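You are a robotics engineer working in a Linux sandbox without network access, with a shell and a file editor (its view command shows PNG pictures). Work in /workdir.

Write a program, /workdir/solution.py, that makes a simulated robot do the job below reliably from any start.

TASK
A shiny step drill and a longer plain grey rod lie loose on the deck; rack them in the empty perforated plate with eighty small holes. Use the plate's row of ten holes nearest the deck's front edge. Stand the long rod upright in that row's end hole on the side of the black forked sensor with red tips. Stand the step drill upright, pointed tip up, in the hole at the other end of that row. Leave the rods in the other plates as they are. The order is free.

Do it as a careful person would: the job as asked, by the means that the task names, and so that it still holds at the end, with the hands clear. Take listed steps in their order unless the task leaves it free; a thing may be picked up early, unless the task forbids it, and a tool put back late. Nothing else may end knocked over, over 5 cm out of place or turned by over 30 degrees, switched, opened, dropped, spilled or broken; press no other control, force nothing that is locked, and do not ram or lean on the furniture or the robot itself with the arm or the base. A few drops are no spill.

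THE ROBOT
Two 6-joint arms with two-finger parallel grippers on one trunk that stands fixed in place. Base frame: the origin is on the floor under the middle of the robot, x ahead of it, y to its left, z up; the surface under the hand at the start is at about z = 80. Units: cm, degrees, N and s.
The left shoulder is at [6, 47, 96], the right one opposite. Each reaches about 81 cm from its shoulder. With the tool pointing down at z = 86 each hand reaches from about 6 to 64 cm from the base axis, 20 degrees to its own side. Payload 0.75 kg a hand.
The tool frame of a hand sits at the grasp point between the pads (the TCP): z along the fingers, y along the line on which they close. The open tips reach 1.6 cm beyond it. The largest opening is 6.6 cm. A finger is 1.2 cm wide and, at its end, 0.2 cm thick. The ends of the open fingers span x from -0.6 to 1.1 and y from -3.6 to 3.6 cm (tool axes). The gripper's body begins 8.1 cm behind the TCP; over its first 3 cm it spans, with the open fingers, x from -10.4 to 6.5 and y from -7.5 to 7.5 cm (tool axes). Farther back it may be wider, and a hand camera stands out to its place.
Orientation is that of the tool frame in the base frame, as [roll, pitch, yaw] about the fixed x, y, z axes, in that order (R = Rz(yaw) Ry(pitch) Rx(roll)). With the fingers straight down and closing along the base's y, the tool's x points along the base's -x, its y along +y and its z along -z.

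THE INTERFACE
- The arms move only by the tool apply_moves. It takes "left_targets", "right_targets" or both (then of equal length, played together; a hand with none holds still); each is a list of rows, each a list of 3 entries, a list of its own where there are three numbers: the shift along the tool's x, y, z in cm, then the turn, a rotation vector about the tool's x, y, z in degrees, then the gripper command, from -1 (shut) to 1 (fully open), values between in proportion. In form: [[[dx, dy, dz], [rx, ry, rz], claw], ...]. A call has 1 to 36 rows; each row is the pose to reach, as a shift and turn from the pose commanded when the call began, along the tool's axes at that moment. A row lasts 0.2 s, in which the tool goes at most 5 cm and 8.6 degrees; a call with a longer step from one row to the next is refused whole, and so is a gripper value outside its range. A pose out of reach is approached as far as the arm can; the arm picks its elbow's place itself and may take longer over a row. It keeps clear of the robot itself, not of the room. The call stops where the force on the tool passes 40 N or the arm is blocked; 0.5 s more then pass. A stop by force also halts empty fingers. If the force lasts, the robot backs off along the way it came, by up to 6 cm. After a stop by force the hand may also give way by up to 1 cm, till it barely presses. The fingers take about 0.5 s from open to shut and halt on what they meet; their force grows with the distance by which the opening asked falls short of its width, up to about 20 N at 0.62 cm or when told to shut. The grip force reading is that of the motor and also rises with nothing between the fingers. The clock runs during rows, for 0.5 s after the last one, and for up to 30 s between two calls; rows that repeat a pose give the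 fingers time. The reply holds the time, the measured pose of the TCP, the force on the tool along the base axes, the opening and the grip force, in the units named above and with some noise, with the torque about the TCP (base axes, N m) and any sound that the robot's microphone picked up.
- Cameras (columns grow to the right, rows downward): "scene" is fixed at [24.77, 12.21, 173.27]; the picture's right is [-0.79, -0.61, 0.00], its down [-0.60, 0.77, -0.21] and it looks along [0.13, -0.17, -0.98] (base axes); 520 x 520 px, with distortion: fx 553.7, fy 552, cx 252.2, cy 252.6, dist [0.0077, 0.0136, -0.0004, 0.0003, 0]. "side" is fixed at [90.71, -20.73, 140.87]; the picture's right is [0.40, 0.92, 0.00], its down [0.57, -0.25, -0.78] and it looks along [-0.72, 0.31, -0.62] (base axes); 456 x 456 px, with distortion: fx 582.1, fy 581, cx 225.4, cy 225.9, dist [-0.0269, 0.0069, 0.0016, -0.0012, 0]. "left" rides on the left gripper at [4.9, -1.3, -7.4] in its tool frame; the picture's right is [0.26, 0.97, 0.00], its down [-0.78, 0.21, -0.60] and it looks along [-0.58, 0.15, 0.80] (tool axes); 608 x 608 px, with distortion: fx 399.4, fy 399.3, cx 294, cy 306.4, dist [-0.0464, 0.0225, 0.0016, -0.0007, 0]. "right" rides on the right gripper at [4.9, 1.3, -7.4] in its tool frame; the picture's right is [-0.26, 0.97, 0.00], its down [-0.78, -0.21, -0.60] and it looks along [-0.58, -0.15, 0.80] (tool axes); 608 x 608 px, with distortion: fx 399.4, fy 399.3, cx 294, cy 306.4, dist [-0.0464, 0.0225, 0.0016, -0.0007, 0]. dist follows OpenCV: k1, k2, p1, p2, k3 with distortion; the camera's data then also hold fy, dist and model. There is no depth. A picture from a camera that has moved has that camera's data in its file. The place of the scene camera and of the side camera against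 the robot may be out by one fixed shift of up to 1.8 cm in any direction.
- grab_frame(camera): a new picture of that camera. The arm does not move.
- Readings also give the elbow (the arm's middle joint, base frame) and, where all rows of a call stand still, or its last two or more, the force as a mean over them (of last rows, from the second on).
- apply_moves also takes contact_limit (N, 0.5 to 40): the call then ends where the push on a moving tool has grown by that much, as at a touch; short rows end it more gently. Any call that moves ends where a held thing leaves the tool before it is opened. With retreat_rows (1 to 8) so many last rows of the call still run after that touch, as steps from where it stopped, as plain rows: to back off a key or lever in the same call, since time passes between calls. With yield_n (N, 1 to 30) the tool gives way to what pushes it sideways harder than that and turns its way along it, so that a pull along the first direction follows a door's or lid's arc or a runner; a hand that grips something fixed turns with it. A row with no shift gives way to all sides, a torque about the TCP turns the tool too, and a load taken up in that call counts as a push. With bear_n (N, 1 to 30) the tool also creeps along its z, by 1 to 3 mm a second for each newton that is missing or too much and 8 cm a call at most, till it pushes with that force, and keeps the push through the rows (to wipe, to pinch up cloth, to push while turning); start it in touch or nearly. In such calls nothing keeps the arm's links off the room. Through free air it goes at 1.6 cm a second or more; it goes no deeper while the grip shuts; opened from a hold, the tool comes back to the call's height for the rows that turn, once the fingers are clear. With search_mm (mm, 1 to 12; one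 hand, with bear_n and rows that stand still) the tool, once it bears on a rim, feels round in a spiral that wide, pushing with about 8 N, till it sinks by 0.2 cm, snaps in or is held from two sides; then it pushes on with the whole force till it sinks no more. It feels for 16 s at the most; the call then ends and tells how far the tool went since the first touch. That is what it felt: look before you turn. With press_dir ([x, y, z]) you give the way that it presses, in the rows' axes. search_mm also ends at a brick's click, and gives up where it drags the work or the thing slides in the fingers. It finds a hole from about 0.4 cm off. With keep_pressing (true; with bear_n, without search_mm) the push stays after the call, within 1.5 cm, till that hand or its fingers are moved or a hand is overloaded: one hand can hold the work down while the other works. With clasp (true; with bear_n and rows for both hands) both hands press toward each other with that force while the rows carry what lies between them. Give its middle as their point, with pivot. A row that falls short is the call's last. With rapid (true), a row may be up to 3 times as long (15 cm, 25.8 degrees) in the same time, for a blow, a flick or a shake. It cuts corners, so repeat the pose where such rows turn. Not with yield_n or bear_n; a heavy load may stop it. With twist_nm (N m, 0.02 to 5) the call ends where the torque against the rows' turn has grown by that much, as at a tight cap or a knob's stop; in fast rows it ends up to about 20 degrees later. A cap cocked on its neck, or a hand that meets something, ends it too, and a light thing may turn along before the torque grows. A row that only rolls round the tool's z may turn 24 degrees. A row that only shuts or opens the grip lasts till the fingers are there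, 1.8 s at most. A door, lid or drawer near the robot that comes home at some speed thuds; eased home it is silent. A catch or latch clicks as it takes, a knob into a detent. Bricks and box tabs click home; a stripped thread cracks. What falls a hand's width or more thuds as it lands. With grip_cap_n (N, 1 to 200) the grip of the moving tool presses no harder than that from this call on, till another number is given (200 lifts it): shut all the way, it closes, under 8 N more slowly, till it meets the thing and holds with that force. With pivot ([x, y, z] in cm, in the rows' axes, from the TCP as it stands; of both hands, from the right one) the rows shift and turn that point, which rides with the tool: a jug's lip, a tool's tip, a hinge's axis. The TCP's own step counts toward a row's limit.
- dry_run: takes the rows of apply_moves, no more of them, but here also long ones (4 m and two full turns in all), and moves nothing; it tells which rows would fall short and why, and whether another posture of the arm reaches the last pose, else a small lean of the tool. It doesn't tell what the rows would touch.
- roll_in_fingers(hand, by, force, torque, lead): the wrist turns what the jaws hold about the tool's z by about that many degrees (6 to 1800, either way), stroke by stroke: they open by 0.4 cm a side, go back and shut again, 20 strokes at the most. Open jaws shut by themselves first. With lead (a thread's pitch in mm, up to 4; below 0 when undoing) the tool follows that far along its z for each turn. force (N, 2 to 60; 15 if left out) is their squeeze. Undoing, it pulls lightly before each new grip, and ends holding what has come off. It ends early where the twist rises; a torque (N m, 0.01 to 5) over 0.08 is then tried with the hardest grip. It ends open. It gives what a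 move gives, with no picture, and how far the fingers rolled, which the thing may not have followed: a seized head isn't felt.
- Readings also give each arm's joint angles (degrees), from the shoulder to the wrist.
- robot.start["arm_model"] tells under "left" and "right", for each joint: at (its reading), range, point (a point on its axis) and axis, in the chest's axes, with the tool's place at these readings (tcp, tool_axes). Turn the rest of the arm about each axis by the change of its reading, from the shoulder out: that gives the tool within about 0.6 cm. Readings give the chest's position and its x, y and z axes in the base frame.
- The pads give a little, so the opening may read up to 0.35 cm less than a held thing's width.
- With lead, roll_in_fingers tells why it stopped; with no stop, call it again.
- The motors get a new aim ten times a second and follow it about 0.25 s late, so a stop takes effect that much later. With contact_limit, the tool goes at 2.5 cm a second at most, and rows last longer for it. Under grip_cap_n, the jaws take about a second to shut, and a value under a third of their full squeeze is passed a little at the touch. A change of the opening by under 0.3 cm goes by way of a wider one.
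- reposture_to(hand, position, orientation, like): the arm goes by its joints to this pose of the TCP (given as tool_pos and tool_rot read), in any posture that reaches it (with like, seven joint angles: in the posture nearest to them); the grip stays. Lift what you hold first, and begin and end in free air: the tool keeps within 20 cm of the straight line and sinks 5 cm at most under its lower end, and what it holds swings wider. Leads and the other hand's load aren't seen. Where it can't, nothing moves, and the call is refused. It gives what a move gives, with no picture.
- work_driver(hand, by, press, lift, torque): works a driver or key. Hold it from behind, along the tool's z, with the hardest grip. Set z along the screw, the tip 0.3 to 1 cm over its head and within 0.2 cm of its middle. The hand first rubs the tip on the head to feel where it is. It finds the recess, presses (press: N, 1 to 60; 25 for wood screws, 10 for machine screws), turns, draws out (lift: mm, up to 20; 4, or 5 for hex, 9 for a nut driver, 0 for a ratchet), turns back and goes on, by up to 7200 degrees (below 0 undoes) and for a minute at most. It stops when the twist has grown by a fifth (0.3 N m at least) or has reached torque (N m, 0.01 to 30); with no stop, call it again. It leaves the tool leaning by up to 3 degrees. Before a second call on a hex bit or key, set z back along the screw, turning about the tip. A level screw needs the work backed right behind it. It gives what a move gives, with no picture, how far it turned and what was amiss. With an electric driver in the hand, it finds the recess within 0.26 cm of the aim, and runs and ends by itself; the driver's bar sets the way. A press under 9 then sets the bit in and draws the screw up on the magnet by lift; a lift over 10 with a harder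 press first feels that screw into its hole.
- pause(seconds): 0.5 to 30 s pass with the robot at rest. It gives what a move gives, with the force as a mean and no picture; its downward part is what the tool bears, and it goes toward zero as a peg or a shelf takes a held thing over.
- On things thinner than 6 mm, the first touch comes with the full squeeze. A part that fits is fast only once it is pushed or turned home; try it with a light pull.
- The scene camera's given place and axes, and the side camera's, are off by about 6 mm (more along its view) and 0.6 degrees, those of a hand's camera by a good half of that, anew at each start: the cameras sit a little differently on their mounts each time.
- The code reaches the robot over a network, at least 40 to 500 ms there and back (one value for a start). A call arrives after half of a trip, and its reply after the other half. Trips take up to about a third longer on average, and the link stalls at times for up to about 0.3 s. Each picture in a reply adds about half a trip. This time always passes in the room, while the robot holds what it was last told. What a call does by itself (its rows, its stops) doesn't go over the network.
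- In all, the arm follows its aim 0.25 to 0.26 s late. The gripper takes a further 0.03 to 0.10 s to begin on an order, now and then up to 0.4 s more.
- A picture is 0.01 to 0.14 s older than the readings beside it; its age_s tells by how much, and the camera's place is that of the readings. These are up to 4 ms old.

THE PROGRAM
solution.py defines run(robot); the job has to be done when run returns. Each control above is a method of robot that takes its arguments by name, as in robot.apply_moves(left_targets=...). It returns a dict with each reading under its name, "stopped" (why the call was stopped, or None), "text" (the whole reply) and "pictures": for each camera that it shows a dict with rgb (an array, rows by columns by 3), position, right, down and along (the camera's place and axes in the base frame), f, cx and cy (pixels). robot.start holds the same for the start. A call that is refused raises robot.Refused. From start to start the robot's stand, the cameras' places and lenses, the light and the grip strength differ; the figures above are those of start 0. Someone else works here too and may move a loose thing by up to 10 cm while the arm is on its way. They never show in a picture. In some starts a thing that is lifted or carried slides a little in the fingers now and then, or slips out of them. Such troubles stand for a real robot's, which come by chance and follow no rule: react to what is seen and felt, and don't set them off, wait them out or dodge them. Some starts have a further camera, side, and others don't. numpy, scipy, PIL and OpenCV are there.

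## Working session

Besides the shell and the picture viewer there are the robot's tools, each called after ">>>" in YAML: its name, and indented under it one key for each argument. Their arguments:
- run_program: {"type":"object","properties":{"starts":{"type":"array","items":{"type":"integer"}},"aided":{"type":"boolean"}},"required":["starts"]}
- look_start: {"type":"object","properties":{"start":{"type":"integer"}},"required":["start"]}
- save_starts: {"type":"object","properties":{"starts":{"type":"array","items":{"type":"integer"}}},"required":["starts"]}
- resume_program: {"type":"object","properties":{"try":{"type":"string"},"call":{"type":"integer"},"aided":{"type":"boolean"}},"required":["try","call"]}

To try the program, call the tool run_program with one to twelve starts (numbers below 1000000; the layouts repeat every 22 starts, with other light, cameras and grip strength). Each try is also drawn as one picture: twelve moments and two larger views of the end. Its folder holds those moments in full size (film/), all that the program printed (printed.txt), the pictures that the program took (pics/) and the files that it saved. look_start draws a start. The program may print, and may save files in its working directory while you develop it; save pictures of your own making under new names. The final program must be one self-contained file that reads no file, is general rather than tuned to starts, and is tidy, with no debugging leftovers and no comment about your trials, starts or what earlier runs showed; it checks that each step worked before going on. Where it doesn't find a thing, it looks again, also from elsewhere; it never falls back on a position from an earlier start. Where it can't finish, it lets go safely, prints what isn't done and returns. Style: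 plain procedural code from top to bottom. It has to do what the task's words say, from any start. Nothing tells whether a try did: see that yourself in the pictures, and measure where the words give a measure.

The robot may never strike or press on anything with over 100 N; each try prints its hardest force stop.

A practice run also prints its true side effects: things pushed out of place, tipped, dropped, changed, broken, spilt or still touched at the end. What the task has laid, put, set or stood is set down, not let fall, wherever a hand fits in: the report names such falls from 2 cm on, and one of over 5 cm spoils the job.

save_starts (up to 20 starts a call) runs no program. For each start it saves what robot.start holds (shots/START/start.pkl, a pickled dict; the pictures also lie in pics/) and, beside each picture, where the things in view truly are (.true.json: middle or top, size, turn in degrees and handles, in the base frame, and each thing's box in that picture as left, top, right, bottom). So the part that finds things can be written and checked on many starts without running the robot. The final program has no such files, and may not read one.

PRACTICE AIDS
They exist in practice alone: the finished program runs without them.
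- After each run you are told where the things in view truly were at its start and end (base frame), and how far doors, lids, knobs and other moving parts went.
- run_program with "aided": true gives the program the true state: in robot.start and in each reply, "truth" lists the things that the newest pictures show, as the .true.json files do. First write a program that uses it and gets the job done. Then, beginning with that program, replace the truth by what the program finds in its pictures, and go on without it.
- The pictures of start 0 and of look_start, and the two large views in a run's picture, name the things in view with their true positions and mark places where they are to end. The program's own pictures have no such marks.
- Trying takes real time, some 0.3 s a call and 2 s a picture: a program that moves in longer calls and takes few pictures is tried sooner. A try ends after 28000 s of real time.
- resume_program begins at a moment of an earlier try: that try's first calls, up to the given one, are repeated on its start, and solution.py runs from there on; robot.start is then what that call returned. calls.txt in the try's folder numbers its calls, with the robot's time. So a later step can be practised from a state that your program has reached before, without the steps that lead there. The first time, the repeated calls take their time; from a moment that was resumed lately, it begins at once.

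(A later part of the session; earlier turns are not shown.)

```bash
cd /workdir; python3 - <<'E'
import re
L=open('runs/011_start0/printed.txt').read().split('\n')
prev=''
for l in L:
    if l.startswith('    sight'): prev=re.sub(r'\s+',' ',l[10:]).replace('True','T').replace('False','F').replace('clear ','').replace('hold ',''); continue
    print(re.sub(r'\s+',' ',l)[:150],'|',prev); prev=''
E
```

```text
[56.36 -7.51 89. ] left | 
picked False right t 15.3 [33.14, -9.76, 87.05] [-180.0, -30.0, -12.0] F [-6.5, -13.8, 0.5] gap 6.6 0.1 q [ 66.2 24.6 98.7 -36.3 55.9 -81.3] None | 
picked True right t 45.1 [36.35, -12.44, 91.33] [178.7, -29.6, -15.1] F [0.3, 2.5, -10.1] gap 1.0 19.6 q [ 60.9 20.6 95.7 -33.5 61.7 -88. ] None | 
hold [ 3.66 -0.36 4.22] [-0.87 0.01 -0.5 ] 4.558624764724824 | 
staged right t 53.9 [41.68, -1.2, 100.34] [177.4, 60.6, 154.4] F [-2.8, -7.5, 0.5] gap 1.0 19.8 q [ 69.5 47.4 46.1 -60.5 90.1 95.4] None | 
watch left t 59.2 [53.47, 11.18, 98.3] [-179.1, 44.3, 92.9] F [-18.2, 9.3, -1.4] gap 6.6 0.0 q [ 24.9 35.4 63.1 43.3 65.5 -75.5] None | 
hover right t 62.0 [55.4, -7.32, 97.04] [-179.6, 59.9, 157.4] F [-18.4, -23.8, -2.3] gap 1.0 20.1 q [ 54.2 52.4 42.3 -60.1 76.7 87.5] None | 
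FIRST [-0.69 -0.31 2.4 ] lean [2.37 2.3 ] F [-18.4, -23.8, -2.3] ([55.9, -7.1, 95.5], 3) | T T 0.57 [-1.26 -5.59 10.08] [0.23 0.97 0.12] 
LINE [-0.19 0.28 1.88] lean [ 5.26 -0.55] F [-9.3, -10.4, 1.7] ([56.7, -7.1, 94.9], 5) | T T 0.66 [-1.25 -5.59 10.09] [0.23 0.97 0.12] 
LINE [-0.07 0. 0.52] lean [3.98 0.26] F [-14.5, -19.2, 0.1] ([56.7, -7.3, 93.5], 5) | T T 0.66 [-1.25 -5.6 10.1 ] [0.22 0.97 0.1 ] 
DOWN [-0.05 0.04 0.1 ] lean [4. 0.1] F [2.4, 4.7, 5.4] ([56.7, -7.3, 93.1], 5) | T T 0.74 [-1.25 -5.59 10.08] [0.23 0.97 0.1 ] 
FEEL [-0.03 -0.04 -0.41] lean [ 4.54 -0. ] F [-3.7, -1.9, 3.3] ([56.7, -7.4, 92.6], 5) | T T 0.66 [-1.25 -5.59 10.06] [0.22 0.97 0.11] 
RESULT 0 True | 
OUT [ 0.21 -0.08 1.18] lean [4.37 1.52] F [-12.2, -14.9, -5.4] ([57.0, -7.4, 94.2], 5) | T T 0.67 [-1.29 -5.88 10.27] [0.23 0.97 0.11] 
LINE [-0.13 0.18 1.38] lean [ 5.34 -1.06] F [5.9, 11.2, 3.7] ([56.7, -7.3, 94.4], 6) | T T 0.72 [-1.32 -6.13 10.35] [0.22 0.97 0.11] 
LINE [-0.04 0.21 1.41] lean [ 5.9 -0.88] F [-2.6, -0.5, 3.7] ([56.8, -7.3, 94.3], 5) | T T 0.71 [-1.33 -6.16 10.33] [0.22 0.97 0.13] 
LINE [-0.2 0.06 0.79] lean [4.52 0.2 ] F [2.0, 4.0, 4.6] ([56.6, -7.2, 93.8], 5) | T T 0.69 [-1.33 -6.19 10.35] [0.23 0.97 0.12] 
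LINE [-0.05 0.04 0.71] lean [5.44 0.03] F [-5.7, -6.7, 2.0] ([56.8, -7.3, 93.8], 5) | T T 0.73 [-1.33 -6.18 10.34] [0.22 0.97 0.12] 
LINE [-0.12 0.1 0.71] lean [5.78 0.01] F [3.7, 5.8, 3.5] ([56.7, -7.3, 93.8], 5) | T T 0.71 [-1.33 -6.18 10.33] [0.22 0.97 0.13] 
DOWN [-0.04 0.1 0.03] lean [ 4.91 -0.2 ] F [-5.5, -5.2, 3.8] ([56.8, -7.3, 93.1], 5) | T T 0.72 [-1.33 -6.19 10.37] [0.22 0.97 0.12] 
FEEL [-0.01 0.09 0.01] lean [6.42 0.01] F [-1.5, 0.0, 6.1] ([56.9, -7.4, 93.0], 7) | T T 0.69 [-1.36 -6.16 10.16] [0.23 0.96 0.15] 
FEEL [-0.06 -0.03 -0.87] lean [ 6.95 -0.03] F [3.1, 5.7, 4.1] ([56.8, -7.5, 92.2], 7) | T T 0.62 [-1.35 -6.16 10.15] [0.23 0.96 0.15] 
RESULT 1 True | 
OUT [ 0. -0.21 0.47] lean [5.7 1.7] F [-9.1, -12.9, -6.3] ([56.8, -7.5, 93.5], 7) | T T 0.71 [-1.33 -6.18 10.28] [0.22 0.97 0.13] 
LINE [-0.2 0. 2.03] lean [ 6.13 -0.95] F [6.1, 9.0, 3.9] ([56.6, -7.4, 95.0], 6) | T T 0.66 [-1.33 -6.15 10.22] [0.23 0.96 0.15] 
LINE [-0.07 -0.05 1.5 ] lean [ 4.83 -0.83] F [2.0, 5.9, 4.8] ([56.7, -7.5, 94.5], 5) | T T 0.66 [-1.33 -6.15 10.23] [0.23 0.96 0.14] 
LINE [-0.23 -0.14 0.75] lean [5.14 0.22] F [-2.3, -1.5, 3.1] ([56.5, -7.4, 93.8], 5) | T T 0.69 [-1.34 -6.16 10.26] [0.23 0.96 0.14] 
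LINE [-0.03 -0.09 0.76] lean [4.94 0.05] F [3.1, 5.7, 4.8] ([56.7, -7.5, 93.8], 5) | T T 0.69 [-1.34 -6.16 10.26] [0.23 0.96 0.14] 
LINE [-0.17 -0.13 0.63] lean [5.05 0.13] F [1.8, 4.1, 4.3] ([56.6, -7.4, 93.6], 5) | T T 0.69 [-1.34 -6.16 10.28] [0.23 0.96 0.14] 
DOWN [-0.13 -0.11 0.02] lean [4.74 0.13] F [-0.4, 0.2, 4.8] ([56.6, -7.5, 93.1], 5) | T T 0.71 [-1.34 -6.15 10.25] [0.23 0.96 0.13] 
FEEL [-0.1 -0.11 -0. ] lean [6.33 0.29] F [-9.5, -11.8, 4.0] ([56.8, -7.5, 93.0], 7) | T T 0.71 [-1.36 -6.12 10.06] [0.23 0.96 0.17] 
FEEL [-0.12 -0.1 -0.07] lean [11.19 0.45] F [-16.2, -21.2, 3.1] ([57.1, -7.6, 92.9], 13) | T T 0.69 [-1.41 -6.03 9.57] [0.24 0.94 0.26] 
FEEL [-0.15 -0.09 -0.12] lean [15.18 1.54] F [-15.9, -22.6, 2.6] ([57.4, -7.6, 92.8], 16) | T T 0.72 [-1.51 -5.91 9.23] [0.26 0.91 0.33] 
FEEL [-0.18 -0.06 -0.15] lean [17.64 1.99] F [-17.2, -22.0, 3.5] ([57.5, -7.6, 92.8], 18) | T T 0.68 [-1.57 -5.82 9.04] [0.26 0.89 0.37] 
RESULT 2 False | 
OUT [-0.3 -0.13 1.22] lean [16.79 3.35] F [-13.4, -18.8, -4.2] ([57.4, -7.5, 94.1], 19) | T T 0.77 [-1.55 -5.79 9.11] [0.27 0.9 0.34] 
LINE [-0.35 0.13 1.76] lean [ 7.42 -0.98] F [-1.9, -0.2, 3.8] ([56.6, -7.3, 94.8], 8) | T T 0.45 [-1.56 -5.82 9.15] [0.27 0.89 0.36] 
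LINE [-0.13 0.03 0.63] lean [4.25 0.01] F [1.7, 4.6, 3.9] ([56.7, -7.3, 93.7], 5) | T T 0.43 [-1.55 -5.83 9.15] [0.27 0.9 0.35] 
DOWN [-0.07 -0.02 -0.26] lean [4.82 0.08] F [-2.6, -1.5, 4.2] ([56.7, -7.4, 92.8], 5) | T T 0.51 [-1.55 -5.83 9.16] [0.27 0.89 0.36] 
RESULT 3 True | 
SINK [-0.07 0.14 -0.77] lean [ 2.81 -0.57] F [2.0, 2.4, 4.4] ([56.6, -7.3, 92.2], 4) | F T 0.41 [-1.56 -5.72 8.89] [0.27 0.88 0.4 ] 
SINK [-0.1 0.17 -1.3 ] lean [ 0.97 -0.85] F [3.0, 4.5, 4.0] ([56.5, -7.3, 91.6], 1) | F T 0.40 [-1.52 -5.7 8.81] [0.26 0.87 0.42] 
SINK [-0.16 0.18 -2.11] lean [-0.06 -1.49] F [-9.4, -14.5, 5.2] ([56.4, -7.3, 90.7], 0) | F T 0.24 [-1.4 -5.74 8.82] [0.24 0.88 0.42] 
SINK [ 0.74 0.19 -2.2 ] lean [-15.78 -1.41] F [-7.3, -9.8, 6.0] ([56.4, -7.3, 90.6], 0) | F T 0.30 [-1.38 -6.12 9.61] [0.23 0.96 0.16] 
SINK [-0.07 -0.15 -2.9 ] lean [3.16 1.62] F [-0.4, 7.0, 6.0] ([56.6, -7.3, 90.6], 3) | F T 0.28 [-1.32 -6.16 9.79] [0.22 0.95 0.24] 
open right t 160.3 [56.15, -7.81, 92.2] [179.6, 65.4, 157.4] F [2.9, 5.7, 3.2] gap 3.02 0.1 q [ 54.1 54.7 50.6 -68.6 71.4 98.9] None | 
back right t 163.6 [50.88, -5.57, 93.67] [-175.5, 64.9, 161.9] F [13.3, 19.1, -5.9] gap 3.02 0.1 q [ 59.8 51.5 53.9 -67.2 77.3 99. ] None | 
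([56.4, -7.3, 90.6], 0) | 
picked True left t 203.3 [30.68, 11.98, 90.63] [-177.5, -28.9, -0.8] F [0.2, 0.1, -11.1] gap 1.02 19.8 q [ 67.2 14.2 107. -34.5 54.3 -93.5] None | 
hold [4.87 0.06 4.12] [-0.86 0.01 -0.51] 5.562714973073066 | 
staged left t 211.3 [40.56, 10.92, 100.6] [180.0, 59.7, 169.3] F [5.6, -15.6, -3.7] gap 1.02 20.2 q [ 61.8 9.3 108.4 -73.8 44.4 99.9] None | 
watch right t 214.8 [43.43, -6.21, 98.49] [179.8, 44.2, -125.8] F [-10.7, -10.9, -1.0] gap 6.6 0.0 q [ 45.1 15. 95.8 14.7 26.2 -19.8] None | 
hover left t 218.7 [55.23, 8.13, 98.67] [-179.1, 60.3, 170.0] F [-11.2, 13.8, -0.9] gap 1.02 19.9 q [ 47.9 29.4 81.3 -67.2 34.4 83.9] None | 
FIRST [ 0.05 -2.3 4.53] lean [-4.19 0.88] F [-11.2, 13.8, -0.9] ([55.4, 6.1, 99.4], 5) | T T 0.80 [ 1.33 -6.66 9.53] [-0.22 0.97 0.08] 
LINE [0.34 0.1 2.11] lean [ 4.07 -0.01] F [0.1, -2.9, 3.7] ([57.0, 8.2, 96.9], 4) | T T 0.79 [ 1.32 -6.66 9.49] [-0.22 0.97 0.08] 
LINE [-0.06 -0. 0.6 ] lean [5.08 0.01] F [-3.9, 1.5, 1.2] ([56.7, 8.1, 95.4], 5) | T T 0.82 [ 1.32 -6.66 9.55] [-0.22 0.97 0.07] 
DOWN [-0.08 -0.03 -0.14] lean [5.84 0.16] F [1.5, -2.8, 4.7] ([56.7, 8.1, 94.7], 6) | T T 0.75 [ 1.32 -6.66 9.52] [-0.22 0.97 0.08] 
FEEL [ 0.03 -0.01 -0.55] lean [ 5.03 -0. ] F [-1.8, -0.4, 3.7] ([56.8, 8.1, 94.3], 6) | T T 0.83 [ 1.32 -6.66 9.57] [-0.22 0.97 0.07] 
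RESULT 0 True | 
OUT [-0.09 0.07 -0.39] lean [ 3.98 -1. ] F [-0.4, 0.8, -9.9] ([56.5, 8.2, 94.3], 3) | T T 0.72 [ 1.26 -6.7 9.92] [-0.21 0.98 0.02] 
LINE [0.29 0.21 3.73] lean [2.87 1.16] F [2.8, -3.9, 3.8] ([56.8, 8.5, 98.5], 2) | T T 0.77 [ 1.27 -6.82 9.89] [-0.2 0.98 0.02] 
LINE [0.1 0.05 0.74] lean [ 3.39 -0.51] F [0.0, -1.1, 3.7] ([56.7, 8.2, 95.5], 4) | T T 0.82 [ 1.29 -6.82 9.94] [-0.21 0.98 -0.01] 
LINE [-0.14 0.19 0.77] lean [ 5.12 -0.11] F [1.8, -2.4, 4.9] ([56.7, 8.4, 95.6], 6) | T T 0.78 [ 1.29 -6.82 9.94] [-0.21 0.98 -0.02] 
LINE [-0.19 0.09 0.78] lean [5.32 0.06] F [2.1, -3.6, 4.2] ([56.7, 8.3, 95.6], 6) | T T 0.77 [ 1.29 -6.82 9.94] [-0.21 0.98 -0.01] 
LINE [0.03 0.09 0.79] lean [4.45 0.16] F [2.5, -2.2, 5.0] ([56.8, 8.3, 95.6], 6) | T T 0.78 [ 1.3 -6.86 9.97] [-0.21 0.98 -0.02] 
DOWN [0.02 0.11 0.04] lean [5.7 0.31] F [1.0, -1.9, 6.2] ([56.9, 8.3, 94.9], 6) | T T 0.82 [ 1.3 -6.86 9.91] [-0.21 0.98 0. ] 
FEEL [-0.06 0.07 -0.58] lean [6.61 0.11] F [0.5, -0.6, 3.4] ([56.9, 8.2, 94.2], 7) | T T 0.74 [ 1.32 -6.85 9.85] [-0.21 0.98 0.01] 
RESULT 1 True | 
OUT [-0.07 0.11 0.12] lean [ 4.47 -0.61] F [-4.2, 3.1, -9.4] ([56.7, 8.3, 94.9], 4) | T T 0.78 [ 1.24 -6.87 10.2 ] [-0.2 0.98 -0.05] 
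LINE [ 0.19 -0.22 3.06] lean [3.53 1.05] F [-7.1, 6.6, -0.6] ([56.8, 8.1, 97.9], 3) | T T 0.82 [ 1.24 -6.91 10.23] [-0.19 0.98 -0.05] 
LINE [0. 0.04 0.94] lean [ 3.45 -0.68] F [2.5, -2.3, 4.7] ([56.7, 8.2, 95.8], 5) | T T 0.79 [ 1.26 -6.93 10.29] [-0.2 0.98 -0.08] 
LINE [-0.07 -0.12 0.78] lean [5.02 0.1 ] F [2.4, -3.2, 5.2] ([56.8, 8.1, 95.6], 6) | T T 0.84 [ 1.26 -6.93 10.29] [-0.2 0.98 -0.08] 
DOWN [-0.11 0.03 -0.32] lean [6.39 0.2 ] F [2.8, -2.9, 3.9] ([56.8, 8.2, 94.5], 6) | T T 0.78 [ 1.26 -6.94 10.22] [-0.2 0.98 -0.05] 
RESULT 2 True | 
OUT [-0.06 0.19 0.89] lean [ 4.01 -0.98] F [-8.9, 8.2, -7.9] ([56.7, 8.3, 95.8], 5) | T T 0.82 [ 1.23 -7. 10.56] [-0.19 0.97 -0.12] 
LINE [-0.01 -0.12 2.44] lean [4.65 0.89] F [-4.1, 2.3, 1.0] ([56.7, 8.2, 97.3], 5) | T T 0.82 [ 1.24 -6.99 10.53] [-0.19 0.98 -0.11] 
LINE [-0.03 0.02 0.93] lean [ 4.03 -0.12] F [2.0, -2.6, 4.2] ([56.7, 8.2, 95.8], 5) | T T 0.79 [ 1.24 -7. 10.57] [-0.19 0.97 -0.13] 
LINE [-0.1 -0.03 0.77] lean [ 5.25 -0.02] F [2.1, -3.6, 4.8] ([56.8, 8.2, 95.6], 7) | T T 0.76 [ 1.24 -7. 10.58] [-0.19 0.97 -0.13] 
DOWN [-0.08 -0.05 -0.04] lean [6.45 0.16] F [2.4, -3.5, 6.8] ([56.9, 8.1, 94.8], 7) | T T 0.86 [ 1.25 -7.02 10.46] [-0.19 0.98 -0.1 ] 
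FEEL [-0.11 0.04 -0.63] lean [7.42 0.09] F [-1.0, -0.1, 3.9] ([56.9, 8.2, 94.2], 7) | T T 0.76 [ 1.25 -7.02 10.43] [-0.19 0.98 -0.09] 
RESULT 3 True | 
SINK [-0.13 0.07 -2.26] lean [ 3.64 -0.49] F [11.6, -9.6, 0.4] ([56.5, 8.3, 92.6], 3) | T T 0.43 [ 1.34 -7.02 10.2 ] [-0.21 0.98 -0.04] 
open left t 295.9 [56.12, 9.88, 92.59] [180.0, 45.3, 169.6] F [-3.7, 5.9, -0.6] gap 3.05 0.2 q [ 43.7 34.7 76.1 -41. 36.5 59.7] None | 
back left t 299.2 [50.05, 10.86, 95.88] [179.6, 45.1, 168.8] F [13.9, -12.9, -2.6] gap 3.05 0.1 q [ 48. 23.2 88.8 -44. 38.2 65.1] None | 
([56.2, 8.3, 92.4], 0) | 
 | 
```

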